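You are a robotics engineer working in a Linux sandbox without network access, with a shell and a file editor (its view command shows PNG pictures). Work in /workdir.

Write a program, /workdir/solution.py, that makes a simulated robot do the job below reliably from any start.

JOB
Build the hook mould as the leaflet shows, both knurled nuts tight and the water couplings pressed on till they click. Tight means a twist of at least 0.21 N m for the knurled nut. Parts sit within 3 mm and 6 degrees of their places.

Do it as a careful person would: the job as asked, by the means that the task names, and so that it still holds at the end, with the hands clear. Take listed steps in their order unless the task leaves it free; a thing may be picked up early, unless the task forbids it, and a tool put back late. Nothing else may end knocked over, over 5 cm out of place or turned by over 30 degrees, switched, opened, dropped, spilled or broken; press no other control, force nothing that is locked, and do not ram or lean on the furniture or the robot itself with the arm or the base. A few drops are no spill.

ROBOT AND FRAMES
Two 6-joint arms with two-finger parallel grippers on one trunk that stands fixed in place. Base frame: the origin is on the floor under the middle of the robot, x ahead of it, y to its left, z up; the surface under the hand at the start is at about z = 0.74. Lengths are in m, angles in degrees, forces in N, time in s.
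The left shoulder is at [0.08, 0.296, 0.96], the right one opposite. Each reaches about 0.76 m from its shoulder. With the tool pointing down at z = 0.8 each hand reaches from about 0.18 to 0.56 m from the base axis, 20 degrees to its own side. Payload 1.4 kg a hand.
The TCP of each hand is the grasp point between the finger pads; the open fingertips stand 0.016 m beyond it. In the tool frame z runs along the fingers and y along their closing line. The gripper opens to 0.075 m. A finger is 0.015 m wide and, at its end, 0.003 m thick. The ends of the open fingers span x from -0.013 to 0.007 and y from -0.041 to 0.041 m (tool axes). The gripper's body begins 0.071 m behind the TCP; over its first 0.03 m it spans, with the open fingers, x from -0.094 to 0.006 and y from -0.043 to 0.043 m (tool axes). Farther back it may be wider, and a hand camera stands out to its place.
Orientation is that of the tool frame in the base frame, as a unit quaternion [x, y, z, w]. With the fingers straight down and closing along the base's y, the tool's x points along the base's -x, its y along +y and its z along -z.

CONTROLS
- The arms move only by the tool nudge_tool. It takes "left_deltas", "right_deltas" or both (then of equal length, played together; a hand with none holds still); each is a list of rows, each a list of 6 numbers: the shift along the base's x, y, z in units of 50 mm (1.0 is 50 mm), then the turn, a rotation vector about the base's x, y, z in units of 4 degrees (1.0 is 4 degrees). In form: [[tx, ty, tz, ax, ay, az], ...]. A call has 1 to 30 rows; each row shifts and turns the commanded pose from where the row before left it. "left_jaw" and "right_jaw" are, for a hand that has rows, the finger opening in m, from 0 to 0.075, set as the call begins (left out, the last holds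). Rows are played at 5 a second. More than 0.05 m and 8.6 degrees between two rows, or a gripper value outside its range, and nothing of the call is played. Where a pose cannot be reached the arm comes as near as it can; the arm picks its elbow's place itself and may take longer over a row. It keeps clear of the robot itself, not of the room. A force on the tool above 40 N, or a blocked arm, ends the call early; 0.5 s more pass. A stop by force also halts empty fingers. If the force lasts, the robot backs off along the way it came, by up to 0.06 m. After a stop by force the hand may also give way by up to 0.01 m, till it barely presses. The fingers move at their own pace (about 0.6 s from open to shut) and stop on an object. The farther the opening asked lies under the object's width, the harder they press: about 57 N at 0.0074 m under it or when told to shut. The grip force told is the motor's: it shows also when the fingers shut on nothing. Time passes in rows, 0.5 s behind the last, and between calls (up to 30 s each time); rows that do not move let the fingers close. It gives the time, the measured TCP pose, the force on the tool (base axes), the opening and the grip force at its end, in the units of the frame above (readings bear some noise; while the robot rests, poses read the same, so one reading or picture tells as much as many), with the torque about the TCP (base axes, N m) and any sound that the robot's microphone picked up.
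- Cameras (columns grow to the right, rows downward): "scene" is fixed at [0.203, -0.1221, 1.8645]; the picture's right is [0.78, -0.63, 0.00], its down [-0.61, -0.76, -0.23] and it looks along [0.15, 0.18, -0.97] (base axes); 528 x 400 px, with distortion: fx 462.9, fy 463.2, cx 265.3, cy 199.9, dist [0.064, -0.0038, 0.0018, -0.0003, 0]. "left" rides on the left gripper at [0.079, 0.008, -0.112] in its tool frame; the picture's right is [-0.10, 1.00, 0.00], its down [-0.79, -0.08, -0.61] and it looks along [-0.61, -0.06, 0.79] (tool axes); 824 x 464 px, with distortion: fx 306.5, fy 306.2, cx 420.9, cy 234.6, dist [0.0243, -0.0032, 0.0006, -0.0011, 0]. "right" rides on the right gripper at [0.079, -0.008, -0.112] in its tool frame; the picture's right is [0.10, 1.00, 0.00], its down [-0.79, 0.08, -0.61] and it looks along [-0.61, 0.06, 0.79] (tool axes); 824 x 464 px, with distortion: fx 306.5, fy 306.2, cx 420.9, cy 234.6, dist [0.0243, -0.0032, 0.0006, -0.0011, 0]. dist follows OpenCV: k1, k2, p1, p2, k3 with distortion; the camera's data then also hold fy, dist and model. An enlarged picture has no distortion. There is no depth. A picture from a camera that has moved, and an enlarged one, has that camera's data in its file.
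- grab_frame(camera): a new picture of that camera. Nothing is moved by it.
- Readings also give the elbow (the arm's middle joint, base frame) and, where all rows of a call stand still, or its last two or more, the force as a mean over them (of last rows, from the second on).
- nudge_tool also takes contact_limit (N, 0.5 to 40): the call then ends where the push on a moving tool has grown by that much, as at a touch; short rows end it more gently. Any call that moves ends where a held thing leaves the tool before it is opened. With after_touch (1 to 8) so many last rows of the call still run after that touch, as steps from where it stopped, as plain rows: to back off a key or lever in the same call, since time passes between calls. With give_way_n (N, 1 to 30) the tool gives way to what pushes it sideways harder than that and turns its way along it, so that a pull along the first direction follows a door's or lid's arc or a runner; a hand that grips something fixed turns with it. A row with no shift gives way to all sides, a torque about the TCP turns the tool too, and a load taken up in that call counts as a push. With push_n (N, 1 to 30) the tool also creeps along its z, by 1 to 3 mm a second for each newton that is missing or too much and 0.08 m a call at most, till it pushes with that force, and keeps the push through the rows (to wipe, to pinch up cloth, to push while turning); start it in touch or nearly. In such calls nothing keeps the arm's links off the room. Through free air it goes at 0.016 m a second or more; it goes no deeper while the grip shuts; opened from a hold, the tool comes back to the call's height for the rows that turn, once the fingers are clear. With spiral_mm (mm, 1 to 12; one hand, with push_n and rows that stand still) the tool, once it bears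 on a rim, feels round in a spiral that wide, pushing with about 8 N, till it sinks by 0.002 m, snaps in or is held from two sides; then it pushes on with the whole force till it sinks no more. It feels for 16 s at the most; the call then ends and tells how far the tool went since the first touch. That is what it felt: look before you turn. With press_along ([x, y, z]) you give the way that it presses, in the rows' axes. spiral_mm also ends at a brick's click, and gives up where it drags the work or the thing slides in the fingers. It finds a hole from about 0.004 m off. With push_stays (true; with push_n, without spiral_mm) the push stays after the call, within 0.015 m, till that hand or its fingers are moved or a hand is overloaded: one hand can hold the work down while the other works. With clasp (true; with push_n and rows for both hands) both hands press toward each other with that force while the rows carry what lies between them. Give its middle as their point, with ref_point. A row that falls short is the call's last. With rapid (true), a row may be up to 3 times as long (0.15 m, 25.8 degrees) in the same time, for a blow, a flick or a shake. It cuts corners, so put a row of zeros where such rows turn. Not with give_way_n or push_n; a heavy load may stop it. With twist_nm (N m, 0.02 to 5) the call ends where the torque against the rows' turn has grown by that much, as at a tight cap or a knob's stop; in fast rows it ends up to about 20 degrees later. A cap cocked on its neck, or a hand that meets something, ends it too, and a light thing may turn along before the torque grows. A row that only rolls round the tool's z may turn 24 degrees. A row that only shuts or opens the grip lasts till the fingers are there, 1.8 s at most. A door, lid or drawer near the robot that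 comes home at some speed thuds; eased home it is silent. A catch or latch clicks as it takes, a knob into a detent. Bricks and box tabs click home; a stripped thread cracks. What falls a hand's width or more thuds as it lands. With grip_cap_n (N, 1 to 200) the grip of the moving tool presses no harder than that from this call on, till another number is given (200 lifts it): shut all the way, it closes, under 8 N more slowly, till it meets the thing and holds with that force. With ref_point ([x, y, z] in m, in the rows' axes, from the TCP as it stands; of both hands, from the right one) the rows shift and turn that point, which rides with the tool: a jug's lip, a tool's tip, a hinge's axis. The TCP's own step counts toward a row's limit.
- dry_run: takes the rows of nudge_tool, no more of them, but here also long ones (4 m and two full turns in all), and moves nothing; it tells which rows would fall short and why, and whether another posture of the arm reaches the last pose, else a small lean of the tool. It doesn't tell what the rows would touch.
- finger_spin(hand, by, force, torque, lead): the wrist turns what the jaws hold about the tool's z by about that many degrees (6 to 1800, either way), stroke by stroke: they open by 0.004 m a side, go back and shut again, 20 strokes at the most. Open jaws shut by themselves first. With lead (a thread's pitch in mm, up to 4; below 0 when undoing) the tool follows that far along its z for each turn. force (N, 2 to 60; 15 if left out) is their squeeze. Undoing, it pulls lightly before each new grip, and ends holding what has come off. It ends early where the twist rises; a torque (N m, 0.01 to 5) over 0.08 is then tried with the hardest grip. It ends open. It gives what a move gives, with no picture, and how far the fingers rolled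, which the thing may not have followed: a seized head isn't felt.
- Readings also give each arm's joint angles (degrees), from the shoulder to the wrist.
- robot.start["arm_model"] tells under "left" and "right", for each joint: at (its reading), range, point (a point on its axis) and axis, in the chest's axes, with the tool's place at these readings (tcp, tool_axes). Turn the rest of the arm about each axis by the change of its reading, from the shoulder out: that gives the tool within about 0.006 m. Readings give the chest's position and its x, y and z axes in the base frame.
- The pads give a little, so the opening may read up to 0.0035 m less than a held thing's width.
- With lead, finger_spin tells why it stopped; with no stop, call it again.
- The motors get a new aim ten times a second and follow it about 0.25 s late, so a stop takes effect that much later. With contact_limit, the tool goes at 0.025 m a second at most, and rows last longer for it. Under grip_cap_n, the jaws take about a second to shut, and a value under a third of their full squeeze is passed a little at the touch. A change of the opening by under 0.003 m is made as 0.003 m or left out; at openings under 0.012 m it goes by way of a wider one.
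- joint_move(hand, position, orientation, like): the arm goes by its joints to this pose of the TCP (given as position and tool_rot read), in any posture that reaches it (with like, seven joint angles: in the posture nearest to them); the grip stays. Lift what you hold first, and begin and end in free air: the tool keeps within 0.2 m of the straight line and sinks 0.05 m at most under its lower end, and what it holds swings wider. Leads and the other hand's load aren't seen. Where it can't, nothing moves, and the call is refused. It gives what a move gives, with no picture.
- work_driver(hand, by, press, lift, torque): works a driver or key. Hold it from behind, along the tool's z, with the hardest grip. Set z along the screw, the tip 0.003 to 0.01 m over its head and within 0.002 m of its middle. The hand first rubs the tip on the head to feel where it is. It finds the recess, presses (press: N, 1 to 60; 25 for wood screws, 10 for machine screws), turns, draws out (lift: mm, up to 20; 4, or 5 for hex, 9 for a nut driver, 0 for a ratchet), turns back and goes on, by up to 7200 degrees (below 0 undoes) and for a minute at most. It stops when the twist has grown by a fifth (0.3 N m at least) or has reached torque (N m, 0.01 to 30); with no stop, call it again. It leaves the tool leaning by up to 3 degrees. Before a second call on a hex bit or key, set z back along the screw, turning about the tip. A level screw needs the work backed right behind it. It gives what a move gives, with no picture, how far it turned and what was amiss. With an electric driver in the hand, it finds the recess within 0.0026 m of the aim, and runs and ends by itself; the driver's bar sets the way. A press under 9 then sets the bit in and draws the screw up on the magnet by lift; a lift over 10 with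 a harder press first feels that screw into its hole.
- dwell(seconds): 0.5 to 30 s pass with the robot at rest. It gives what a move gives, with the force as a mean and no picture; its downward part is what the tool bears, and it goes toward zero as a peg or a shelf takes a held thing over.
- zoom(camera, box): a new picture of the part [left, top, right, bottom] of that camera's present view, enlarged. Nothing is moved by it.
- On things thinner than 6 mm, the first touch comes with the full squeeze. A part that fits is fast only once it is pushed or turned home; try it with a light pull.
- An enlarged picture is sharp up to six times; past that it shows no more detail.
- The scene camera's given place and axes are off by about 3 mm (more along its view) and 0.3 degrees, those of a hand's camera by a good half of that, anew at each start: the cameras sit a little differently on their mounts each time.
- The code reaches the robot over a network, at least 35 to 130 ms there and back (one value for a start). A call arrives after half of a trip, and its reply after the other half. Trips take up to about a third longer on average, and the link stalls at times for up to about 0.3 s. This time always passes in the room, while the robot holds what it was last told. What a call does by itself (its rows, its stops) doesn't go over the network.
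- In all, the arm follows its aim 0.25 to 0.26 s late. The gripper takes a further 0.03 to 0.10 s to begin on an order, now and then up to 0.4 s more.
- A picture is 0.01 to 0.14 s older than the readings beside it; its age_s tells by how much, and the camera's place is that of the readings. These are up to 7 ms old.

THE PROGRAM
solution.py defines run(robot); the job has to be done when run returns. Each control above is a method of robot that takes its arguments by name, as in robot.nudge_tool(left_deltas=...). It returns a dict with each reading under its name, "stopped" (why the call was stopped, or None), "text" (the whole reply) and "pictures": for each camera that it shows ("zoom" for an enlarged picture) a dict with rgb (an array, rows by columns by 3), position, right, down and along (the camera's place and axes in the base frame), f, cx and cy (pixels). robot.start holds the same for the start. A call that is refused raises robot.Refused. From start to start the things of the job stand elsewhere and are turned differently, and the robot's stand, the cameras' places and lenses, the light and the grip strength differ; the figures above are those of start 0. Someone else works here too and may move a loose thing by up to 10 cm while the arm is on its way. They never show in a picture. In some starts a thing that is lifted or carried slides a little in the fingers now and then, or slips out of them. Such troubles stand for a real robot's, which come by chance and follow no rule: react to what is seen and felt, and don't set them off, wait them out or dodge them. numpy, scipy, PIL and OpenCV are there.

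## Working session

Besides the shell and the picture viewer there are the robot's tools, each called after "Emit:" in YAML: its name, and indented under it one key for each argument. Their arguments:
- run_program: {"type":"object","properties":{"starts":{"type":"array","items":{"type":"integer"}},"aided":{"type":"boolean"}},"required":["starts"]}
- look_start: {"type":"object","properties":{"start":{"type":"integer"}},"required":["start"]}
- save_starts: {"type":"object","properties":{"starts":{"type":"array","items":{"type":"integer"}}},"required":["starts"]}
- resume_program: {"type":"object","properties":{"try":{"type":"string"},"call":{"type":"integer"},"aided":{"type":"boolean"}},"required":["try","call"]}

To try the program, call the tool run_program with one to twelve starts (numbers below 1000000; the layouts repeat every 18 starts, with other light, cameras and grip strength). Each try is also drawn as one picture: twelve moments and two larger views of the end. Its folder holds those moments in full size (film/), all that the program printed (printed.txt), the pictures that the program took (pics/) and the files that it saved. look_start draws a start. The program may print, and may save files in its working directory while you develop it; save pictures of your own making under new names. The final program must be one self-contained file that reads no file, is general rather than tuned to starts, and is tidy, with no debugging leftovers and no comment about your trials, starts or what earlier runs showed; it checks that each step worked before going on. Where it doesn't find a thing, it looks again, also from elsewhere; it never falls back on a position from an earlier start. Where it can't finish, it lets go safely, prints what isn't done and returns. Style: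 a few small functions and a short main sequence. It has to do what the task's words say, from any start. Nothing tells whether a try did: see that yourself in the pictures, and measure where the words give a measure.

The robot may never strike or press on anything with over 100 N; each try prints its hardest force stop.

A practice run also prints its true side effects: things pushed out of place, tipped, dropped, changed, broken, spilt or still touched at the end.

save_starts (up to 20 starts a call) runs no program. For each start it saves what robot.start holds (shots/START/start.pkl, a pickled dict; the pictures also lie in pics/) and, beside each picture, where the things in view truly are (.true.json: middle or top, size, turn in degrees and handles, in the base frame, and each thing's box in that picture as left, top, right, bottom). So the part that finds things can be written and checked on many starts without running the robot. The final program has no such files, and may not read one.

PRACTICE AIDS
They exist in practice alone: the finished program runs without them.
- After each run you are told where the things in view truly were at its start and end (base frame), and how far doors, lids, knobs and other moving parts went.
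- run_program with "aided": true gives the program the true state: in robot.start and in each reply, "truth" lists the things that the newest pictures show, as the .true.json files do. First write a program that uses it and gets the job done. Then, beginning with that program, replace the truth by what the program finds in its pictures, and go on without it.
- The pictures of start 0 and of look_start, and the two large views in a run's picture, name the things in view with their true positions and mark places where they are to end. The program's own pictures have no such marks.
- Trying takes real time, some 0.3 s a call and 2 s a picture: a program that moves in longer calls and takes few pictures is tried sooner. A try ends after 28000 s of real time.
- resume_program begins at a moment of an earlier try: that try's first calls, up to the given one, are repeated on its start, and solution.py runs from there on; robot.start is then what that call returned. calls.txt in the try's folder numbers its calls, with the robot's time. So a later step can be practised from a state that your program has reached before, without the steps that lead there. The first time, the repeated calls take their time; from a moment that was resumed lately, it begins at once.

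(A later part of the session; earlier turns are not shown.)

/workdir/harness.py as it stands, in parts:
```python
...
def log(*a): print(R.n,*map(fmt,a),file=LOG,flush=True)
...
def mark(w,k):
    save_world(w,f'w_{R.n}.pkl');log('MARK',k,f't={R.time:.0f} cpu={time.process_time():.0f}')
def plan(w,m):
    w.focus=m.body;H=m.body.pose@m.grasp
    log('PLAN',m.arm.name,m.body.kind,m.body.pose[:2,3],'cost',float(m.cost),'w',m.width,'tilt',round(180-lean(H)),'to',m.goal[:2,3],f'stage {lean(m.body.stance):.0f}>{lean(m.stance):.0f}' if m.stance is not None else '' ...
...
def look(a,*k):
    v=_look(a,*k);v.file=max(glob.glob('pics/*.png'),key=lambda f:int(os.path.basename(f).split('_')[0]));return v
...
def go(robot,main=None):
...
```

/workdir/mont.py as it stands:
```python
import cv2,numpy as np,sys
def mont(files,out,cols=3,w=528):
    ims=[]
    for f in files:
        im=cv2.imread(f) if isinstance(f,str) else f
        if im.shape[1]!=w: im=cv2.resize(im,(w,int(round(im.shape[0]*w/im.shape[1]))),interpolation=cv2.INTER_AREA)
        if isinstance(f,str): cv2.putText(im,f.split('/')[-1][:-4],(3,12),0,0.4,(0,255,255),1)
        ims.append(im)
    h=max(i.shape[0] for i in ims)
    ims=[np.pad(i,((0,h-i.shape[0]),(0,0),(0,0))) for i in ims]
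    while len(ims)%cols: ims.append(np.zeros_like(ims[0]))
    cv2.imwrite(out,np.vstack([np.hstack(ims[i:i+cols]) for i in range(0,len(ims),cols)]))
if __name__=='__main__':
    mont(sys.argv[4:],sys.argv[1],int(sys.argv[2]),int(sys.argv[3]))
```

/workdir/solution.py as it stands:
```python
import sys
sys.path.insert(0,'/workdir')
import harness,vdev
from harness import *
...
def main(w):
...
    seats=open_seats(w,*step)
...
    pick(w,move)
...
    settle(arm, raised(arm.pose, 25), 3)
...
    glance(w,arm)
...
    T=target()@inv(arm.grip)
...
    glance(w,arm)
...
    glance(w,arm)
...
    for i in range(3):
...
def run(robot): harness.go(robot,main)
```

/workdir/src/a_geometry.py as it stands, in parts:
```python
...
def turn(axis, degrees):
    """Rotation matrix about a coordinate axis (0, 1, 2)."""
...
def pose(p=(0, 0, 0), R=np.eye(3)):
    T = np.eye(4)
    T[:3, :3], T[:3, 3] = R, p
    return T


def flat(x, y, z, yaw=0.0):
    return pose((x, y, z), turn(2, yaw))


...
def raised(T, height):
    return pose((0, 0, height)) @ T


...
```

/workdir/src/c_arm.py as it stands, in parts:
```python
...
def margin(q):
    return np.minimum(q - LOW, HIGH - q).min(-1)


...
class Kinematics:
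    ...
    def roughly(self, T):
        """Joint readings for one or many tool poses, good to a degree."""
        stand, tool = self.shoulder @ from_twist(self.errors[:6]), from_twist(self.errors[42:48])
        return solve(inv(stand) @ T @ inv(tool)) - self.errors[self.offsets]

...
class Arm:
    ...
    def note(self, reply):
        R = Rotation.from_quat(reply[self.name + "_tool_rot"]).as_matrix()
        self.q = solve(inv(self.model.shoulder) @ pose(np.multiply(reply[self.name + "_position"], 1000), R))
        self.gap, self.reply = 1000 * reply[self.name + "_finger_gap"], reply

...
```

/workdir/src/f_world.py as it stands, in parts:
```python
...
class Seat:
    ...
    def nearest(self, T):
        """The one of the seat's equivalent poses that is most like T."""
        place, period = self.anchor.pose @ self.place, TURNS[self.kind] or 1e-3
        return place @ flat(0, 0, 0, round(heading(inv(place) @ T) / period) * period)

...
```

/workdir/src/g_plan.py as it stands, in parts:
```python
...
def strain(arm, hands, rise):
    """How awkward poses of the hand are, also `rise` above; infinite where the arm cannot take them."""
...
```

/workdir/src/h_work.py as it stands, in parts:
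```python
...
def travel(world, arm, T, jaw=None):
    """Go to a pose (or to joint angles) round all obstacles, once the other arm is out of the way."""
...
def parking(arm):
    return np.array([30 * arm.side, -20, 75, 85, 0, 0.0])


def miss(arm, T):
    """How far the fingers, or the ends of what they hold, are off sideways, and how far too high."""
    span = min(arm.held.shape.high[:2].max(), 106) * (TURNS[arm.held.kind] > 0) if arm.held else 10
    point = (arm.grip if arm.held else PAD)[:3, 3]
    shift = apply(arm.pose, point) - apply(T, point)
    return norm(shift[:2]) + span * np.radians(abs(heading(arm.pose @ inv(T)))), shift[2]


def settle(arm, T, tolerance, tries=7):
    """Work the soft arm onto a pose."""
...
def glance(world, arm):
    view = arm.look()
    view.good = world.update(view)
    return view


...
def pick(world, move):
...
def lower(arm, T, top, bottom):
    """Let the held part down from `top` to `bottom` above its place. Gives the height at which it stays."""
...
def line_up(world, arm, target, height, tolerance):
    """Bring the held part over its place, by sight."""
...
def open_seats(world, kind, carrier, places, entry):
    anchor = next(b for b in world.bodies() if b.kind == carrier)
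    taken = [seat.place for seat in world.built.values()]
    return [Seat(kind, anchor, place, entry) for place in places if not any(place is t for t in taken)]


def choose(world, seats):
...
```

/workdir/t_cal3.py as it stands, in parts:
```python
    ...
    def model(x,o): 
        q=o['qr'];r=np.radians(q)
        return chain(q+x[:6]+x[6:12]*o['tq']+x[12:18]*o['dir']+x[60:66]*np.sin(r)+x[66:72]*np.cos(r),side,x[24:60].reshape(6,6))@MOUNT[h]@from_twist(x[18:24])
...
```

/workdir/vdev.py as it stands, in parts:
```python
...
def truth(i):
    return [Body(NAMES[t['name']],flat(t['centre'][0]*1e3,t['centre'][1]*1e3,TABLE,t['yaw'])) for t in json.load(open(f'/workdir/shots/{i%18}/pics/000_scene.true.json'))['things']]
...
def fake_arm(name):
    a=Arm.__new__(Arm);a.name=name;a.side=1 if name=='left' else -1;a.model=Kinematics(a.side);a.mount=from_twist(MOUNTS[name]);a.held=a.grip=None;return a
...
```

```bash
cd /workdir && cat src/h_*.py; cat harness.py vdev.py solution.py ed.py
```

```text
# ---------------------------------------------------------------- handling parts

def travel(world, arm, T, jaw=None):
    """Go to a pose (or to joint angles) round all obstacles, once the other arm is out of the way."""
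    for other in world.arms:
        if other is not arm and norm(other.aim - parking(other)) > 1:
            other.play(route(world, other, parking(other), other.gap))
    if np.abs(arm.aim - arm.q).max() > (6 if arm.held else 2):
        arm.aim = arm.q
    path = route(world, arm, arm.model.joints(T) if T.ndim == 2 else T, max(arm.gap, jaw or 0))
    arm.play([q + (arm.aim - arm.q) * bool(arm.held) for q in path], jaw=jaw)


def parking(arm):
    return np.array([30 * arm.side, -20, 75, 85, 0, 0.0])


def miss(arm, T):
    """How far the fingers, or the ends of what they hold, are off sideways, and how far too high."""
    span = min(arm.held.shape.high[:2].max(), 106) * (TURNS[arm.held.kind] > 0) if arm.held else 10
    point = (arm.grip if arm.held else PAD)[:3, 3]
    shift = apply(arm.pose, point) - apply(T, point)
    return norm(shift[:2]) + span * np.radians(abs(heading(arm.pose @ inv(T)))), shift[2]


def settle(arm, T, tolerance, tries=7):
    """Work the soft arm onto a pose."""
    goal = arm.model.joints(T)
    for _ in range(tries):
        aside, above = miss(arm, T)
        if aside < tolerance and abs(above) < tolerance + 0.5:
            break
        arm.play([arm.aim + (goal - arm.q) * (1 if norm(goal - arm.q) > 1.5 else 0.8)], step=15)


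def glance(world, arm):
    view = arm.look()
    view.good = world.update(view)
    return view


def survey(world, arm):
    views = []
    for x, y, yaw in ((250, 90, 0), (250, 370, 0), (380, 390, 0), (430, 420, -90), (430, 220, -90), (360, 110, 0)):
        arm.play([arm.model.joints(flat(x, y * arm.side, 980, yaw * arm.side) @ DOWN)], jaw=0)
        views.append(arm.look())
    arm.play([parking(arm)])
    return world.calibrate([views[i] for i in (5, 1, 2, 0, 4, 3)])


def pick(world, move):
    arm, body = move.arm, move.body
    planned, gap = body.pose, move.width + 11
    travel(world, arm, raised(planned @ move.grasp, HOVER), jaw=gap)
    body.sigma = max(body.sigma, 2.5)
    view = glance(world, arm)
    if not world.confirm(view, body):
        world.search(view)
        raise Trouble(f"the {body.kind} is not where it was")
    for height, tolerance in ((18, 1.5), (0, 0.9)):
        if not TURNS[body.kind] and lean(body.stance) < 1:
            body.pose = pose(body.pose[:3, 3], planned[:3, :3])
        settle(arm, raised(body.pose @ move.grasp, height), tolerance)
        if height:
            glance(world, arm)
    arm.jaw(0, GRIP.get(body.kind, 200))
    if not 0.25 * move.width < arm.gap < move.width + 2.5:
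        let_go(world, arm, gap, HOVER)
        raise Trouble(f"the fingers missed the {body.kind}")
    arm.model.loosen(0.1)
    body.sigma = 2
    view = arm.look()
    world.update(view, hints=[Hint(body, (9, 0.3, 9, 9, 9, 9), inv(move.grasp), view.hand, move.grasp @ PAD)])
    world.loose.remove(body)
    arm.held, arm.grip, arm.fit_share = body, inv(view.hand.pose) @ body.pose, body.share or 0.6
    arm.unloaded = arm.model.errors.copy(), arm.model.doubt.copy()
    arm.model.loosen(0.03 + body.shape.high[0] / 600)


def let_go(world, arm, gap, rise):
    """Open the fingers without a jerk and draw them straight up."""
    arm.play([arm.q], step=15)
    if arm.held:
        arm.held, (arm.model.errors, arm.model.doubt) = None, arm.unloaded
    arm.jaw(gap)
    T = arm.pose
    arm.play([arm.model.joints(raised(T, h)).clip(LOW, HIGH) for h in np.linspace(0, rise, 5)[1:]], step=15)


def lower(arm, T, top, bottom):
    """Let the held part down from `top` to `bottom` above its place. Gives the height at which it stays."""
    height = top
    while height > bottom:
        height = max(height - (3 if top - height < 8 else 8), bottom)
        arm.play([arm.aim + arm.model.joints(raised(T, height)) - arm.q], step=10)
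        NOTE("   lower", height, miss(arm, T))  #D
        if miss(arm, T)[1] > height + 4:
            break
    return miss(arm, T)[1]


def bear(arm, T, loads, step=25):
    """Lean on what is touched, over the pose T, with one load (force and torque in base axes) after another."""
    q = arm.model.joints(raised(T, miss(arm, T)[1]))
    give = leverage(q, arm.grip[:3, 3] if arm.held else (0, 0, 16)) / STIFFNESS[:, None]
    arm.play([q + arm.sag + give @ load for load in np.reshape(loads, (-1, 6))], step)
    return miss(arm, T)


def circling(arm, side, down):
    """Loads that press down while they push round in a circle and twist to and fro."""
    twist = side * 0.07 * bool(arm.held and TURNS[arm.held.kind])
    return [(side * np.cos(a), side * np.sin(a), -down, 0, 0, twist * np.sin(2.5 * a)) for a in np.arange(17) * np.pi / 4]


def rub(arm, T):
    """Rub the held part round on what stops it, ever harder, till it sinks or slides too far."""
    start = bear(arm, T, (0, 0, -2.5, 0, 0, 0))[1]
    for side in (0.8, 1.1, 1.4, 1.8, 2.3, 3, 4):
        aside, height = bear(arm, T, circling(arm, side, 2.5))
        NOTE("   rub", side, aside, height)  #D
        if height < start - 2 or aside > 4 + side:
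            break
    return bear(arm, T, (0, 0, -2.5, 0, 0, 0))[1] < start - 2


def press(arm, T, force):
    for down in np.linspace(0, force, 4)[1:]:
        NOTE("   press", down, bear(arm, T, circling(arm, 1.5, down)))  #D
    return bear(arm, T, (0, 0, 0, 0, 0, 0))[1]


def line_up(world, arm, target, height, tolerance):
    """Bring the held part over its place, by sight."""
    for above in (height + 8, height, height):
        settle(arm, raised(target() @ inv(arm.grip), above), tolerance + (above - height) / 8)
        glance(world, arm)
        NOTE("   lined", above, miss(arm, target() @ inv(arm.grip)))  #D
        if above == height and miss(arm, target() @ inv(arm.grip))[0] < tolerance:
            break
    settle(arm, raised(target() @ inv(arm.grip), height), tolerance)
    arm.sag = arm.aim - arm.q


def put_in(world, move, seat):
    arm, body = move.arm, move.body
    tolerance = PLAY.get(body.kind, 0.9)

    def target():
        return seat.nearest(move.goal)

    settle(arm, raised(arm.pose, 25), 3)
    side = target() @ inv(arm.grip) @ pose((0, 45 * (body.shape.high[0] > 50), 0))
    travel(world, arm, raised(side, seat.entry + 18))
    glance(world, arm)
    for attempt in range(4):
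        line_up(world, arm, target, seat.entry + 2.5, tolerance)
        T = target() @ inv(arm.grip)
        height = lower(arm, T, seat.entry + 2.5, -4)
        snug = 4.7 if body.kind in PRESS else 1
        while height > snug and rub(arm, T):
            height = lower(arm, T, miss(arm, T)[1], -4)
        if height < snug + 2.5:
            height = press(arm, T, PRESS.get(body.kind, 6))
        NOTE("   ended", height)  #D
        if height < 3.5:
            break
        arm.play([arm.model.joints(raised(T, seat.entry + 8)) + arm.sag], step=10)
    else:
        raise Trouble(f"the {body.kind} does not go in")
    body.pose, world.built[body] = arm.pose @ arm.grip, seat
    body.pose = seat.nearest(body.pose)
    let_go(world, arm, move.width + 7, 45)
    inspect(world, arm, body)


def inspect(world, arm, body):
    """Check that a built-in part has gone right down; a plate is looked at from the side."""
    seat = world.built[body]
    for again in (body.shape.high[0] > 50, True):
        if again:
            arm, T = lookout(world, body.pose[:3, 3], 210, heading(world.base.pose))
            travel(world, arm, T, jaw=70)
        body.sigma = 1.5
        glance(world, arm)
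        body.sigma = 0.2
        NOTE("   seated", body.share, seat.rise(body), to_twist(inv(seat.nearest(body.pose)) @ body.pose))  #D
        if seat.rise(body) < 2.5 and (body.share or 0) > 0.45:
            return True
    return False


def put_down(world, move):
    arm, body = move.arm, move.body
    T = move.goal @ inv(arm.grip)
    if move.drags:
        arm.play([arm.model.joints(P @ inv(arm.grip)) for P in between(body.pose, move.goal, 12)], step=10)
    else:
        settle(arm, raised(arm.pose, 25), 3)
        travel(world, arm, raised(T, 25))
        glance(world, arm)
        settle(arm, raised(T, 6), 2)
        lower(arm, T, 6, -4)
    body.pose, body.stance, body.sigma = arm.pose @ arm.grip, move.stance, 3
    body.pose = body.footing() @ body.stance
    world.loose.append(body)
    world.fallen.add(body.kind)
    let_go(world, arm, move.width + 9, 45)
    glance(world, arm)


def recover(world, move, slipped):
    """Leave the hand empty and clear of everything after a step has failed."""
    arm, body = move.arm, move.body
    if arm.held and not slipped and arm.gap > 0.25 * move.width:
        (move.goal, move.stance), move.drags = move.origin, False
        try:
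            return put_down(world, move)
        except Trouble as trouble:
            print(trouble)
    if arm.held:
        world.fallen.add(body.kind)
        world.lost_at[body.kind] = (arm.pose @ arm.grip)[:3, 3]
    let_go(world, arm, move.width + 9, 30)


def hunt(world, kind):
    """Look for a missing part: round the place where it was last, then all over the table."""
    grid = np.array([(x, y, TABLE) for x in (270, 430, 590) for y in range(-525, 526, 150)])
    last = np.r_[world.lost_at.get(kind, world.base.pose[:3, 3])[:2], TABLE]
    around = [last + (70 * k * np.cos(a), 70 * k * np.sin(a), 0) for k, a in zip((0, 0, 1, 1, 1, 1), np.arange(6) * np.pi / 2)]
    for point in [*around, *grid[np.argsort(norm(grid - last))]]:
        arm, T = lookout(world, point, RANDOM.uniform(220, 280))
        if arm:
            travel(world, arm, T, jaw=70)
            view = glance(world, arm)
            if view.good:
                world.search(view)
        if any(b.kind == kind for b in world.loose):
            return
    world.fallen.add(kind)
    raise Trouble(f"no {kind} was found")


GRIP = {"spring": 20}
PRESS = {"insert": 20, "runner bar": 15, "spring": 3, "bush": 15, "ring": 15}
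PLAY = {"insert": 0.8, "runner bar": 0.6, "bush": 0.6, "ring": 0.8}
STEPS = (  # part, the part that carries it, its places on that, height above them of the first touch
    ("spacer", "base", [flat(k * POST, 0, 16) for k in (-1, 1)], 82),
    ("ejector plate", "base", [flat(0, 0, 16)], 30),
    ("spring", "base", [flat(k * GUIDE, 0, 26) for k in (-1, 1)], 18),
    ("pocket plate", "base", [flat(0, 0, 46)], 52),
    ("insert", "pocket plate", [flat(x, 0, 10, 180 * (x < 0)) for x in POCKETS], 15),
    ("runner bar", "pocket plate", [flat(0, 0, 10)], 6),
    ("cover plate", "base", [flat(0, 0, 72)], 26),
    ("nut", "base", [flat(k * POST, 0, 84) for k in (-1, 1)], 14),
    ("bush", "cover plate", [flat(0, 0, 0.5)], 11.5),
    ("ring", "bush", [flat(0, 0, 11.5)], 18.5),
    ("coupling", "cover plate", [flat(k * NIPPLE, 0, 12) for k in (-1, 1)], 10),
)


def open_seats(world, kind, carrier, places, entry):
    anchor = next(b for b in world.bodies() if b.kind == carrier)
    taken = [seat.place for seat in world.built.values()]
    return [Seat(kind, anchor, place, entry) for place in places if not any(place is t for t in taken)]


def choose(world, seats):
    goals = [T for seat in seats for T in seat.poses()]
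    bodies = [b for b in world.loose if b.kind == seats[0].kind]
    move = min((Planner(world, b, goals, seats[0].entry + 20).best() for b in bodies), key=lambda m: m.cost)
    if not np.isfinite(move.cost):
        raise Trouble(f"there is no way to take the {move.body.kind}")
    return move, min(seats, key=lambda s: norm((s.poses()[0] - move.goal)[:3, 3]))


def build(world, step):
    kind = step[0]
    for _ in range(4 * len(step[2]) + 6):
        seats, move = open_seats(world, *step), None
        if not seats:
            return True
        MARK(world, kind)  #D
        try:
            if not any(b.kind == kind for b in world.loose):
                hunt(world, kind)
            move, seat = choose(world, seats)
            PLAN(world, move)  #D
            pick(world, move)
            put_in(world, move, seat) if move.stance is None else put_down(world, move)
        except Trouble as trouble:
            print(trouble)
            if move:
                recover(world, move, "left the tool" in str(trouble))
    return False


def assemble(world):
    for step in STEPS:
        if step[0] == STOP: return MARK(world, STOP)  #D
        if not build(world, step):
            return


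def run(robot):
    world = World([Arm(robot, name) for name in ("left", "right")])
    world.arms[1].play([parking(world.arms[1])], jaw=0)
    for arm in world.arms:
        survey(world, arm) or survey(world, arm)
    assemble(world)
from vdev import *
import vdev
class Counted:
    def __init__(s,robot): s.robot,s.n,s.start,s.Refused,s.time,s.truth=robot,0,robot.start,robot.Refused,0,[]
    def __getattr__(s,name):
        def call(**k):
            r=getattr(s.robot,name)(**k);s.n+=1
            s.time=r.get('time_s',s.time)
            if r.get('truth') is not None and name=='grab_frame': s.truth=r['truth']
            if r.get('stopped') or 'short' in r['text'] or 'heard' in r['text'] or name not in('nudge_tool','grab_frame'): log('  !',name,r.get('stopped'),brief(r['text']))
            return r
        return call
def brief(t): return ' | '.join(l for l in t.split('\n') if not l.startswith(('left_','right_','chest','time_s','stop','left joints','right joints')))[:300]
def fmt(x): return f'{x:.2f}' if isinstance(x,float) else '('+' '.join(f'{v:.1f}' for v in x)+')' if isinstance(x,(tuple,np.ndarray)) else str(x)
def log(*a): print(R.n,*map(fmt,a),file=LOG,flush=True)
def true_pose(w,b):
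    T=R.truth['things'] if isinstance(R.truth,dict) else R.truth
    if not T: return ''
    base=[t for t in T if t['name']=='mould base'];B=getattr(w,'tb',None)
    if base: B=w.tb=flat(base[0]['centre'][0]*1e3,base[0]['centre'][1]*1e3,TABLE,base[0]['yaw'])
    if B is None: return ''
    G=min((w.base.pose@flat(0,0,0,a)@inv(B) for a in (0,180)),key=lambda G:abs(heading(G)))
    c=apply(b.pose,(0,0,{'cover plate':22,'ejector plate':55,'bush':30}.get(b.kind,b.shape.high[2])/2));L=[(apply(G,np.array(t['centre'])*1e3)-c,t) for t in T if NAMES.get(t['name'])==b.kind]
    if not L: return ''
    d,t=min(L,key=lambda x:norm(x[0]));return 'true'+fmt(np.r_[d,(t['yaw']+heading(G)-heading(b.pose)+90)%180-90 if TURNS[b.kind] else 0,t['tilt']-lean(b.pose)])
def seen(w,view,bodies,res,share):
    b=view.arm.held or getattr(w,'focus',None);a=view.arm
    log('  look',a.name[0],f'{share:.2f}/{sum(res.seen.values()):.0f}','hand',to_twist(inv(a.model.tool(view.q))@view.hand.pose),*([b.kind,f'{res.share[b]:.2f}/{res.seen[b]:.0f}',true_pose(w,b)] if b in bodies else []),*[f'{x.kind}:{res.share[x]:.2f}' for x in bodies if res.share[x]<0.45 and res.seen[x]>10])
    VIEWS.append(dict(n=R.n,arm=a.name,q=view.q,gap=a.gap,mount=a.mount,hand=view.hand.pose,held=a.held and bodies.index(a.held),bodies=[(x.kind,x.pose,x.stance) for x in bodies],file=getattr(view,'file',None)))
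    cv2.imwrite(f'ov/{R.n:04d}.jpg',draw(view,bodies,[view.hand],2))
def mark(w,k):
    save_world(w,f'w_{R.n}.pkl');log('MARK',k,f't={R.time:.0f} cpu={time.process_time():.0f}')
def plan(w,m):
    w.focus=m.body;H=m.body.pose@m.grasp
    log('PLAN',m.arm.name,m.body.kind,m.body.pose[:2,3],'cost',float(m.cost),'w',m.width,'tilt',round(180-lean(H)),'to',m.goal[:2,3],f'stage {lean(m.body.stance):.0f}>{lean(m.stance):.0f}' if m.stance is not None else '', 'tilt',round(180-lean(m.goal@m.grasp)))
def call(a):
    FT.append((R.n,a.name,a.aim.copy(),a.q.copy(),a.reply[a.name+'_ft_force'],a.reply[a.name+'_moment'],a.held and a.held.kind))
    if np.abs(a.aim-a.q).max()>5: log('  lag',a.aim-a.q,a.q)
FT=[];VIEWS=[]
_look=Arm.look
def look(a,*k):
    v=_look(a,*k);v.file=max(glob.glob('pics/*.png'),key=lambda f:int(os.path.basename(f).split('_')[0]));return v
Arm.look=look
def go(robot,main=None):
    global R,LOG
    R=Counted(robot);LOG=open('log.txt','w');os.makedirs('ov',exist_ok=True)
    vdev.NOTE,vdev.SEEN,vdev.MARK,vdev.PLAN,vdev.CALL=log,seen,mark,plan,call
    vdev.print=lambda *a:(log('PRINT',*a),print(R.n,*a))
    try:
        if robot.start.get('time_s',1)>0:
            f=open('/workdir/tmp/resume.txt').read().strip()
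            R.n=int(f[:-4].split('_')[-1]);log('resume',f);w=load_world('/workdir/'+f,R)
            (main or vdev.assemble)(w)
        else: vdev.run(R)
    finally: pickle.dump(FT,open('ft.pkl','wb'));pickle.dump(VIEWS,open('views.pkl','wb'));log('END cpu',time.process_time())
import os
os.environ['OMP_NUM_THREADS']=os.environ['OPENBLAS_NUM_THREADS']='1'
import sys,json,pickle,glob,time,copy
STOP=None
def FOUND(*a): pass
def SEEN(*a): pass
def CALL(*a): pass
def NOTE(*a): pass
def MARK(*a): pass
def PLAN(*a): pass
for _f in sorted(glob.glob('/workdir/src/*.py')): exec(compile(open(_f).read(),_f,'exec'))
from mont import mont
np.set_printoptions(precision=2,suppress=True,linewidth=200)
NAMES={'water coupling':'coupling','mould base':'base','spacer block':'spacer','return spring':'spring','ejector plate':'ejector plate','pocket plate':'pocket plate','cavity insert':'insert','runner bar':'runner bar','cover plate':'cover plate','sprue bush':'bush','locating ring':'ring','knurled nut':'nut'}
def truth(i):
    return [Body(NAMES[t['name']],flat(t['centre'][0]*1e3,t['centre'][1]*1e3,TABLE,t['yaw'])) for t in json.load(open(f'/workdir/shots/{i%18}/pics/000_scene.true.json'))['things']]
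def load(f):
    p=json.load(open(f+'.json')); p={k:(np.array(v) if isinstance(v,list) else v) for k,v in p.items()}
    p['rgb']=cv2.imread(f+'.png')[...,::-1].copy(); return p
def draw(view,bodies,others=(),s=2,box=None):
    im=cv2.resize(view.rgb[...,::-1],None,fx=s,fy=s,interpolation=cv2.INTER_CUBIC)
    e=Edges(view,bodies,Solids([*bodies,*others]))
    if len(e.uv):
        sure=e.search(2).match(0.8)[2]
        for u,k in zip(e.uv,sure): cv2.circle(im,tuple(np.round(((u+.5)*s-.5)*8).astype(int)),8 if s>1 else 5,(0,255,0) if k>0.5 else (255,0,255),-1,cv2.LINE_AA,3)
    if box is not None: im=im[box[1]*s:box[3]*s,box[0]*s:box[2]*s]
    return im
PAL=np.array([(120,90,60),(200,200,200),(0,200,255),(0,0,255),(255,0,0),(0,0,0)],np.uint8)
def survey_log(d):
    L=pickle.load(open(d+'/log.pkl','rb'));F=sorted(glob.glob(d+'/pics/*t.png'))[2:]
    for l,f in zip(L,F): l['pic']['rgb']=cv2.imread(f)[...,::-1].copy()
    return L
def fake_arm(name):
    a=Arm.__new__(Arm);a.name=name;a.side=1 if name=='left' else -1;a.model=Kinematics(a.side);a.mount=from_twist(MOUNTS[name]);a.held=a.grip=None;return a
def survey_views(d):
    arms={n:fake_arm(n) for n in ('left','right')};V=[]
    for a in arms.values():
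        a.q=parking(a);a.gap=74.9;a.find_mount(View(load(d+'/pics/000_'+a.name),a))
    for l in survey_log(d):
        a=arms[l['hand']];a.q=l['q'];a.gap=l['gap'];V.append(View(l['pic'],a))
    return arms,V
import io
class _P(pickle.Pickler):
    def persistent_id(self,o):
        if isinstance(o,Shape): return next((k for k,v in SHAPES.items() if v is o),'hand')
        if type(o).__name__ in('Counted','Robot'): return 'robot'
        if isinstance(o,dict) and 'stopped' in o: return 'reply'
        if isinstance(o,np.ndarray) and o.shape==(4,4):
            for i,s in enumerate(STEPS):
                for j,p in enumerate(s[2]):
                    if p is o: return f'place {i} {j}'
def save_world(w,f): _P(open(f,'wb')).dump(w)
def load_world(f,robot=None):
    u=pickle.Unpickler(open(f,'rb'))
    u.persistent_load=lambda k: robot if k=='robot' else (robot and robot.start) if k=='reply' else STEPS[int(k.split()[1])][2][int(k.split()[2])] if k.startswith('place') else SHAPES.get(k)
    w=u.load()
    w.__dict__.setdefault('fallen',set());w.__dict__.setdefault('lost_at',{})
    for b in w.loose:
        s=min(STANCES[b.kind],key=lambda s:np.abs(s-b.stance)[:3,:3].max());b.stance=s
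    for a in w.arms: a.fit_share=0.6
    for b in w.built: b.sigma=min(b.sigma,0.2)
    return w
import sys
sys.path.insert(0,'/workdir')
import harness,vdev
vdev.STOP='nut'
def run(robot): harness.go(robot)
def sub(f,a,b):
    f='/workdir/src/'+[x for x in __import__('os').listdir('/workdir/src') if x[0]==f][0] if len(f)==1 else f
    s=open(f).read();assert s.count(a)==1,(f,s.count(a),a);open(f,'w').write(s.replace(a,b))
def cut(f,a,b,new):
    f='/workdir/src/'+[x for x in __import__('os').listdir('/workdir/src') if x[0]==f][0] if len(f)==1 else f
    s=open(f).read();i=s.index(a);j=s.index(b,i+1) if b else len(s);open(f,'w').write(s[:i]+new+s[j:])
```

```bash
cd /workdir && cat > solution.py <<'EOF'
import sys
sys.path.insert(0,'/workdir')
import harness,vdev
from harness import *
def snap(w,arm,name):
    v=glance(w,arm); return v
def main(w):
    step=STEPS[7]
    seats=open_seats(w,*step)
    move,seat=choose(w,seats); harness.plan(w,move)
    pick(w,move)
    arm,body=move.arm,move.body
    target=lambda: seat.nearest(move.goal)
    settle(arm, raised(arm.pose, 25), 3)
    travel(w, arm, raised(target()@inv(arm.grip), seat.entry + 18))
    glance(w,arm)
    line_up(w,arm,target,seat.entry+2.5,0.7)
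    T=target()@inv(arm.grip)
    h=lower(arm,T,seat.entry+2.5,-4)
    log('height',h,arm.q)
    glance(w,arm)
    log('rub',rub(arm,T),miss(arm,T))
    glance(w,arm)
    harness.mark(w,'on post')
    for i in range(3):
        r=arm.robot.finger_spin(hand=arm.name,by=720,force=15,torque=0.3,lead=1.5)
        arm.note(r);arm.aim=arm.q
        log(r['text'])
        log(miss(arm,T),arm.q)
        v=arm.look();cv2.imwrite(f'spin{i}.png',v.rgb[...,::-1])
def run(robot): harness.go(robot,main)
EOF
echo runs/025_start0/w_671.pkl > tmp/resume.txt; ls runs/025_start0/w_671.pkl
```

```text
runs/025_start0/w_671.pkl
```

Emit:
resume_program:
  try: "025_start0"
  call: 671
  aided: true

```text
start 0: the program ran to its end; ended at 1300 s after 50 calls; force stops 0; side effects: none; picture: runs/026_start0/film.png
truly, at the start (base frame, m): mould base middle [0.41, 0.09, 0.789], turned -90.0 degrees; spacer block middle [0.553, 0.272, 0.755], turned -82.0 degrees; return spring middle [0.323, 0.286, 0.75], turned 169.0 degrees; spacer block middle [0.257, -0.043, 0.755], turned -83.0 degrees; return spring middle [0.36, -0.1, 0.75], turned 154.0 degrees; ejector plate middle [0.536, 0.145, 0.767], turned 124.0 degrees; pocket plate middle [0.561, 0.487, 0.748], turned 45.0 degrees; cavity insert middle [0.254, 0.304, 0.748], turned 38.0 degrees; cavity insert middle [0.38, 0.305, 0.748], turned 118.0 degrees; cavity insert middle [0.423, -0.173, 0.748], turned -179.0 degrees; cavity insert middle [0.296, -0.221, 0.748], turned -155.0 degrees; runner bar middle [0.299, 0.178, 0.748], turned 143.0 degrees; cover plate middle [0.502, -0.186, 0.751], turned -91.0 degrees; sprue bush middle [0.239, 0.085, 0.755], turned 87.0 degrees; locating ring middle [0.375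, -0.343, 0.745], turned -124.0 degrees; knurled nut middle [0.347, 0.475, 0.747], turned -21.0 degrees
truly, at the end (base frame, m): mould base middle [0.408, 0.088, 0.789], turned -91.0 degrees; spacer block middle [0.408, -0.018, 0.771], turned -90.0 degrees; spacer block middle [0.41, 0.193, 0.771], turned -91.0 degrees; ejector plate middle [0.409, 0.087, 0.783], turned 89.0 degrees; pocket plate middle [0.409, 0.087, 0.794], turned -91.0 degrees; cover plate middle [0.408, 0.087, 0.823], turned -91.0 degrees; sprue bush middle [0.239, 0.085, 0.755], turned 87.0 degrees; locating ring middle [0.375, -0.343, 0.745], turned -124.0 degrees; knurled nut middle [0.409, 0.194, 0.837], turned 82.0 degrees; knurled nut middle [0.58, -0.123, 0.747], turned -83.0 degrees; bush holder middle [0.3, 0.05, 0.749], turned -90.0 degrees; leaflet middle [0.747, 0.098, 0.873], turned -85.0 degrees
```

```bash
cd /workdir && cat runs/026_start0/log.txt | cut -c1-420; ls runs/026_start0; cat runs/026_start0/printed.txt | tail -20
```

```text
671 resume runs/025_start0/w_671.pkl
671 PLAN left nut (323.7 477.0) cost -0.00 w 29.40 tilt 0 to (405.9 204.4)  tilt 0
674   look l 0.62/109 hand (-0.0 0.1 0.1 -0.0 0.0 0.0) nut 0.85/56 true(-2.1 -2.5 0.0 0.0 0.0)
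676   look l 0.65/133 hand (0.2 0.4 0.3 -0.1 0.1 0.0) nut 0.86/67 true(-2.2 -2.6 0.0 0.0 0.0)
680   look l 0.65/139 hand (-0.1 0.1 0.1 -0.0 0.1 -0.0) nut 0.81/62 true(-2.5 -2.2 0.0 0.0 0.0)
684    feel 0.81 [np.float64(0.68), np.float64(0.63)] (-0.2 -0.0 0.3 -0.0 -0.2 -0.0)
684   look l 0.71/450 hand (0.4 0.5 -1.5 -0.2 0.2 -0.1) nut 0.66/61 true(-1.0 -0.2 -0.7 0.0 0.4)
688    feel 0.68 [np.float64(0.64)] (-0.2 -0.0 0.3 -0.0 -0.1 -0.0)
688   look l 0.71/446 hand (-1.2 0.3 -0.6 -0.1 0.1 0.1) nut 0.64/61 true(-0.1 -0.6 -0.1 0.0 0.8)
688    lined 24.50 (0.5 24.1)
695    feel 0.64 [np.float64(0.66)] (-0.1 -0.0 0.2 -0.0 -0.1 -0.0)
695   look l 0.71/456 hand (-0.5 -0.3 0.0 0.0 0.0 0.0) nut 0.66/61 true(-0.7 -0.4 -0.8 0.0 0.7)
695    lined 16.50 (0.7 16.8)
697    feel 0.66 [np.float64(0.63)] (-0.1 -0.0 0.2 -0.0 -0.1 -0.0)
697   look l 0.70/452 hand (-0.3 0.1 -0.1 -0.0 0.0 0.0) nut 0.63/61 true(-0.7 -0.4 -0.9 0.0 0.7)
697    lined 16.50 (0.7 16.9)
701    lower 13.50 (0.6 15.1)
702    lower 10.50 (0.1 12.1)
703    lower 7.50 (0.6 9.2)
704    lower -0.50 (0.7 8.5)
704 height 8.50 (-24.6 27.2 101.3 51.6 -2.6 77.3)
705    feel 0.63 [np.float64(0.7)] (-0.1 -0.0 0.1 0.0 -0.2 -0.0)
705   look l 0.72/439 hand (-0.1 -0.3 -0.3 0.0 0.0 0.0) nut 0.72/61 true(-0.7 0.8 0.2 0.0 -0.2)
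707    rub 0.80 0.92 9.45
708    rub 1.10 0.76 9.16
709    rub 1.40 1.46 9.07
710    rub 1.80 0.67 9.28
711    rub 2.30 0.83 9.69
712    rub 3 0.98 9.48
713   lag (-0.2 0.3 -0.4 -6.6 -1.7 0.4) (-24.2 27.0 101.3 51.4 -2.0 77.6)
713    rub 4 1.22 9.50
714 rub False (2.6 9.1)
715    feel 0.70 [np.float64(0.71)] (-0.0 -0.0 0.1 0.0 0.2 0.0)
715   look l 0.72/438 hand (1.6 0.2 -0.2 -0.0 0.2 -0.1) nut 0.71/60 true(-0.5 0.8 -0.2 0.0 -0.5)
715 MARK on post t=1089 cpu=5
716   ! finger_spin None fingers rolled: 61.0 | strokes: 2
716 time_s: 1148.8
left_position: [0.4094, 0.2026, 0.851]
left_tool_rot: [0.934, 0.356, 0.0, -0.013]
left_ft_force: [-0.5, 0.1, -0.3]
left_mean force: [-0.18, -0.13, 0.06]
left_moment: [-0.05, -0.06, 0.1]
left_finger_gap: 0.0749
left_gripper_force: 0.0
left_joint angles: [22.3, 22.3, 0.0, 108.2, 50.5, 91.1, -116.0]
left_elbow: [0.171, 0.254, 1.2039]
right_position: [0.2479, -0.4089, 1.1864]
right_tool_rot: [0.246, 0.907, -0.092, 0.33]
right_ft_force: [0.0, 0.4, 0.5]
right_mean force: [0.09, 0.01, -0.25]
right_moment: [-0.02, -0.01, 0.0]
right_finger_gap: 0.0698
right_gripper_force: 0.1
right_joint angles: [-29.6, -19.9, 0.0, 74.6, 85.1, 90.8, 0.5]
right_elbow: [-0.0008, -0.266, 1.208]
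chest position: [-0.0001, 0.0001, 0.96]
chest axes: [[1.0, 0.0, 0.0], [0.0, 1.0, 0.0], [0.0, 0.0, 1.0]]
stops so far: 1
fingers rolled: 61.0
strokes: 2
716 (5.6 8.9) (-22.3 22.3 108.2 50.5 -1.1 115.9)
718   ! finger_spin None fingers rolled: 161.0 | strokes: 3
718 time_s: 1213.6
left_position: [0.4095, 0.2004, 0.8481]
left_tool_rot: [0.847, 0.532, 0.003, -0.011]
left_ft_force: [-0.6, 0.5, -0.5]
left_mean force: [-0.59, 0.12, 0.17]
left_moment: [-0.02, -0.01, 0.01]
left_finger_gap: 0.0746
left_gripper_force: 0.0
left_joint angles: [23.3, 25.8, 0.0, 103.8, 51.2, 91.0, -92.4]
left_elbow: [0.1838, 0.247, 1.198]
right_position: [0.2478, -0.4089, 1.1864]
right_tool_rot: [0.246, 0.907, -0.092, 0.33]
right_ft_force: [-0.1, -0.2, -0.3]
right_mean force: [0.07, 0.43, 0.03]
right_moment: [-0.02, 0.01, 0.01]
right_finger_gap: 0.0698
right_gripper_force: 0.0
right_joint angles: [-29.6, -19.8, 0.0, 74.6, 85.1, 90.8, 0.4]
right_elbow: [-0.0008, -0.266, 1.208]
chest position: [-0.0001, 0.0001, 0.96]
chest axes: [[1.0, 0.0, 0.0], [0.0, 1.0, 0.0], [0.0, 0.0, 1.0]]
stops so far: 1
fingers rolled: 161.0
strokes: 3
718 (4.5 5.8) (-23.3 25.8 103.8 51.2 -1.0 92.4)
720   ! finger_spin None fingers rolled: 540.0 | strokes: 4
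720 time_s: 1299.7
left_position: [0.4099, 0.1928, 0.8517]
left_tool_rot: [0.832, 0.555, -0.002, -0.013]
left_ft_force: [-0.3, -0.2, -0.1]
left_mean force: [-0.48, 0.2, 0.55]
left_moment: [-0.01, 0.02, 0.01]
left_finger_gap: 0.0746
left_gripper_force: 0.0
left_joint angles: [24.2, 27.1, 0.0, 100.9, 53.5, 90.5, -88.4]
left_elbow: [0.1879, 0.2419, 1.1949]
right_position: [0.2478, -0.4088, 1.1863]
right_tool_rot: [0.246, 0.907, -0.092, 0.329]
right_ft_force: [0.0, -0.2, 0.1]
right_mean force: [0.2, -0.11, -0.11]
right_moment: [-0.01, 0.01, 0.0]
right_finger_gap: 0.0698
right_gripper_force: 0.2
right_joint angles: [-29.6, -19.8, 0.0, 74.6, 85.2, 90.7, 0.4]
right_elbow: [-0.0, -0.266, 1.2079]
chest position: [-0.0001, 0.0001, 0.96]
chest axes: [[1.0, 0.0, 0.0], [0.0, 1.0, 0.0], [0.0, 0.0, 1.0]]
stops so far: 1
fingers rolled: 540.0
strokes: 4
720 (3.4 9.4) (-24.2 27.1 100.9 53.4 -0.6 88.4)
721 END cpu 5.60
calls.txt
film
film.png
ft.pkl
log.txt
ov
pics
printed.txt
solution.py
spin0.png
spin1.png
spin2.png
views.pkl
w_715.pkl
```

```bash
cd /workdir/runs/026_start0 && python3 ../../mont.py ../../tmp/z.png 2 1600 ov/0705.jpg spin0.png spin1.png spin2.png; tail -8 calls.txt | cut -c1-400
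```

```text
714 1089.0 s nudge_tool
715 1089.2 s grab_frame
716 1148.8 s finger_spin
717 1149.0 s grab_frame
718 1213.6 s finger_spin
719 1213.7 s grab_frame
720 1299.7 s finger_spin
721 1299.8 s grab_frame
```

View /workdir/tmp/z.png

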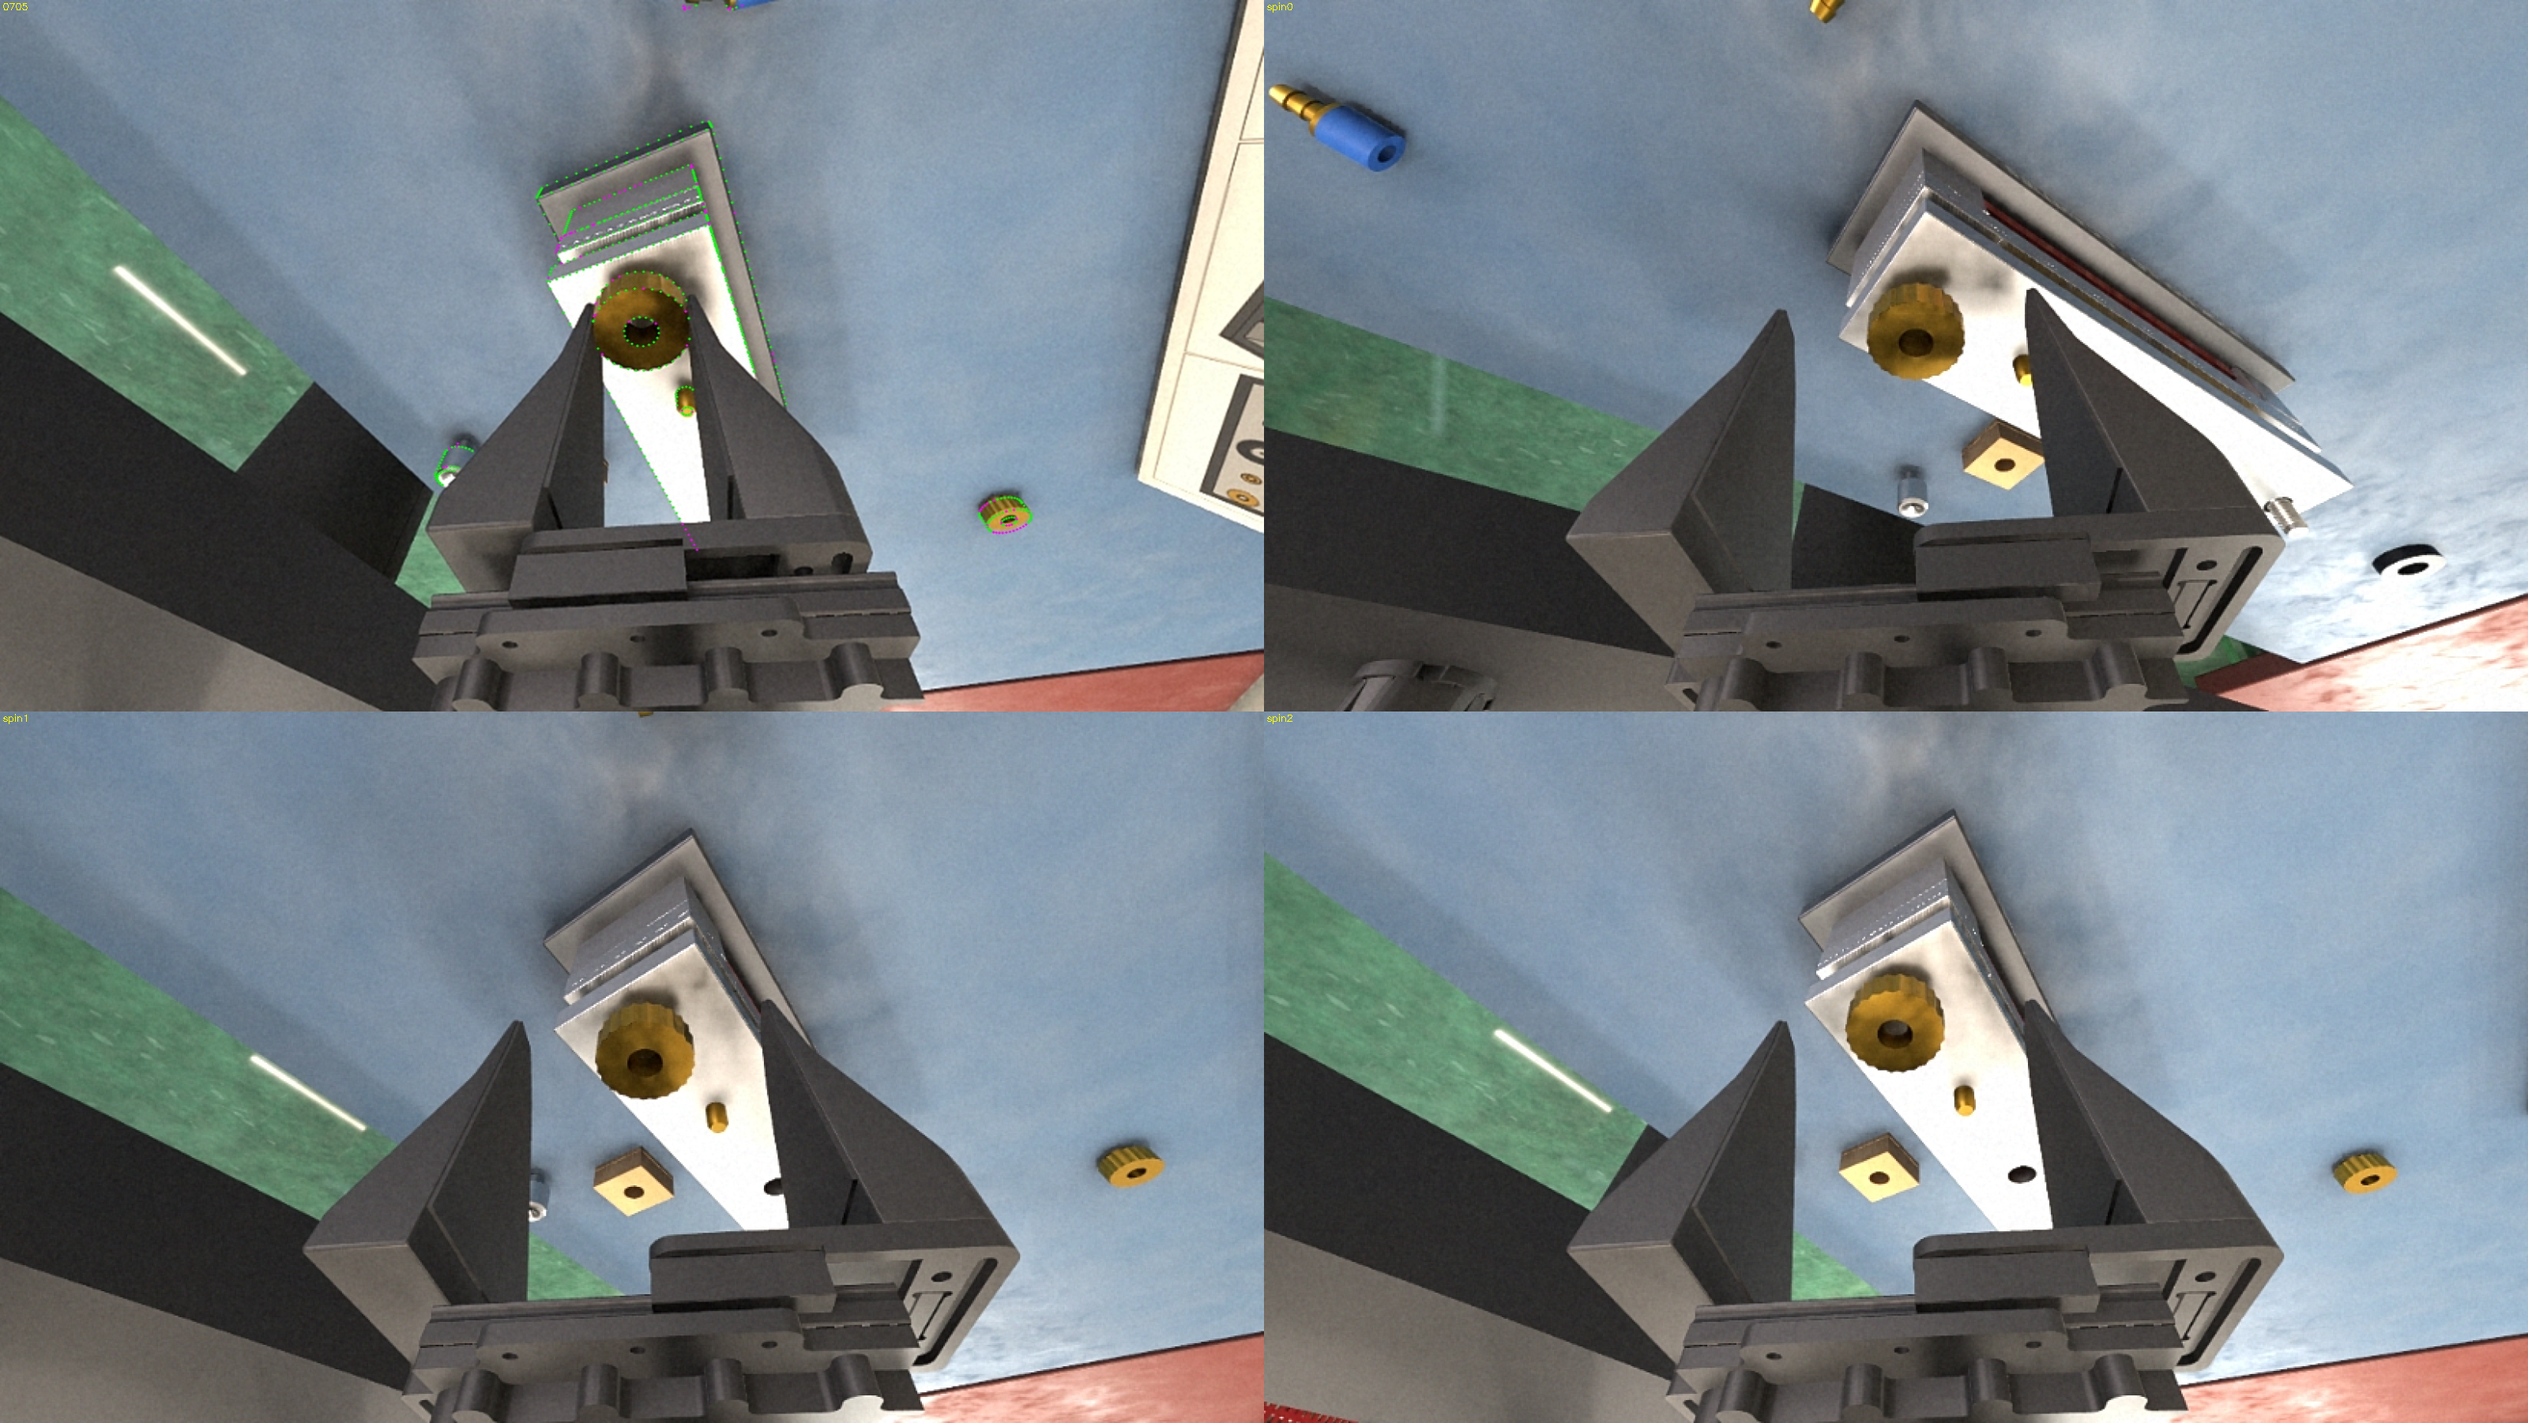

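```bash
cd /workdir && cat > t_stroke.py <<'EOF'
from vdev import *
arms=[fake_arm(n) for n in ('left','right')]
for a in arms: a.q=parking(a)
for L in range(18):
    base=[b for b in truth(L) if b.kind=='base'][0]
    out=[]
    for k in (-1,1):
        place=base.pose@flat(k*POST,0,88)
        res=[]
        for a in arms:
            for tilt in (-30,-20,-10,0,10,20,30):
                R=turn(1,180-tilt);h=3.5+6*np.abs(R[2]).sum()
                hands=np.array([place@flat(0,0,h,y)@pose(R=R)@inv(PAD) for y in range(0,-720,-8)])
                ok=np.isfinite(strain(a,hands,0))&(margin(a.model.roughly(hands))>6)
                n=max(map(len,''.join('01'[int(o)] for o in ok).split('0')))
                res.append((min(n*8-8,200)-2.5*abs(tilt),a.name[0],tilt,n*8-8))
        out.append((place[:2,3].round(),sorted(res)[::-1][0][1:]))
    print(L,out)
EOF
python3 t_stroke.py
```

```text
0 [(array([410., 196.]), ('l', 0, 232)), (array([410., -16.]), ('r', 0, 224))]
1 [(array([448.,  91.]), ('l', 0, 232)), (array([ 430., -121.]), ('r', 0, 224))]
2 [(array([498.,  20.]), ('l', 20, 152)), (array([ 490., -192.]), ('r', 0, 224))]
3 [(array([352.,  43.]), ('r', 0, 224)), (array([ 340., -169.]), ('r', 0, 232))]
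4 [(array([506., 216.]), ('l', 0, 224)), (array([502.,   4.]), ('l', 30, 144))]
5 [(array([329., 146.]), ('l', 0, 232)), (array([359., -64.]), ('r', 0, 224))]
6 [(array([486., 150.]), ('l', 0, 232)), (array([464., -60.]), ('r', 10, 216))]
7 [(array([460., 113.]), ('l', 0, 224)), (array([434., -97.]), ('r', 0, 232))]
8 [(array([435., 155.]), ('l', 0, 224)), (array([423., -57.]), ('r', 0, 224))]
9 [(array([ 448., -123.]), ('r', 0, 232)), (array([436.,  89.]), ('l', 0, 224))]
10 [(array([507.,  67.]), ('l', 10, 216)), (array([ 519., -145.]), ('r', 10, 216))]
11 [(array([421.,  24.]), ('l', 0, 224)), (array([ 409., -188.]), ('r', 0, 224))]
12 [(array([402., 187.]), ('l', 0, 224)), (array([402., -25.]), ('r', 0, 224))]
13 [(array([479., 143.]), ('l', 0, 224)), (array([439., -65.]), ('r', 0, 232))]
14 [(array([434., -83.]), ('r', 0, 224)), (array([482., 123.]), ('l', 0, 232))]
15 [(array([383.,  10.]), ('r', 0, 224)), (array([ 383., -202.]), ('r', 0, 232))]
16 [(array([460.,  96.]), ('l', 0, 224)), (array([ 460., -116.]), ('r', 0, 232))]
17 [(array([365.,  27.]), ('r', 0, 224)), (array([ 369., -185.]), ('r', 0, 232))]
```

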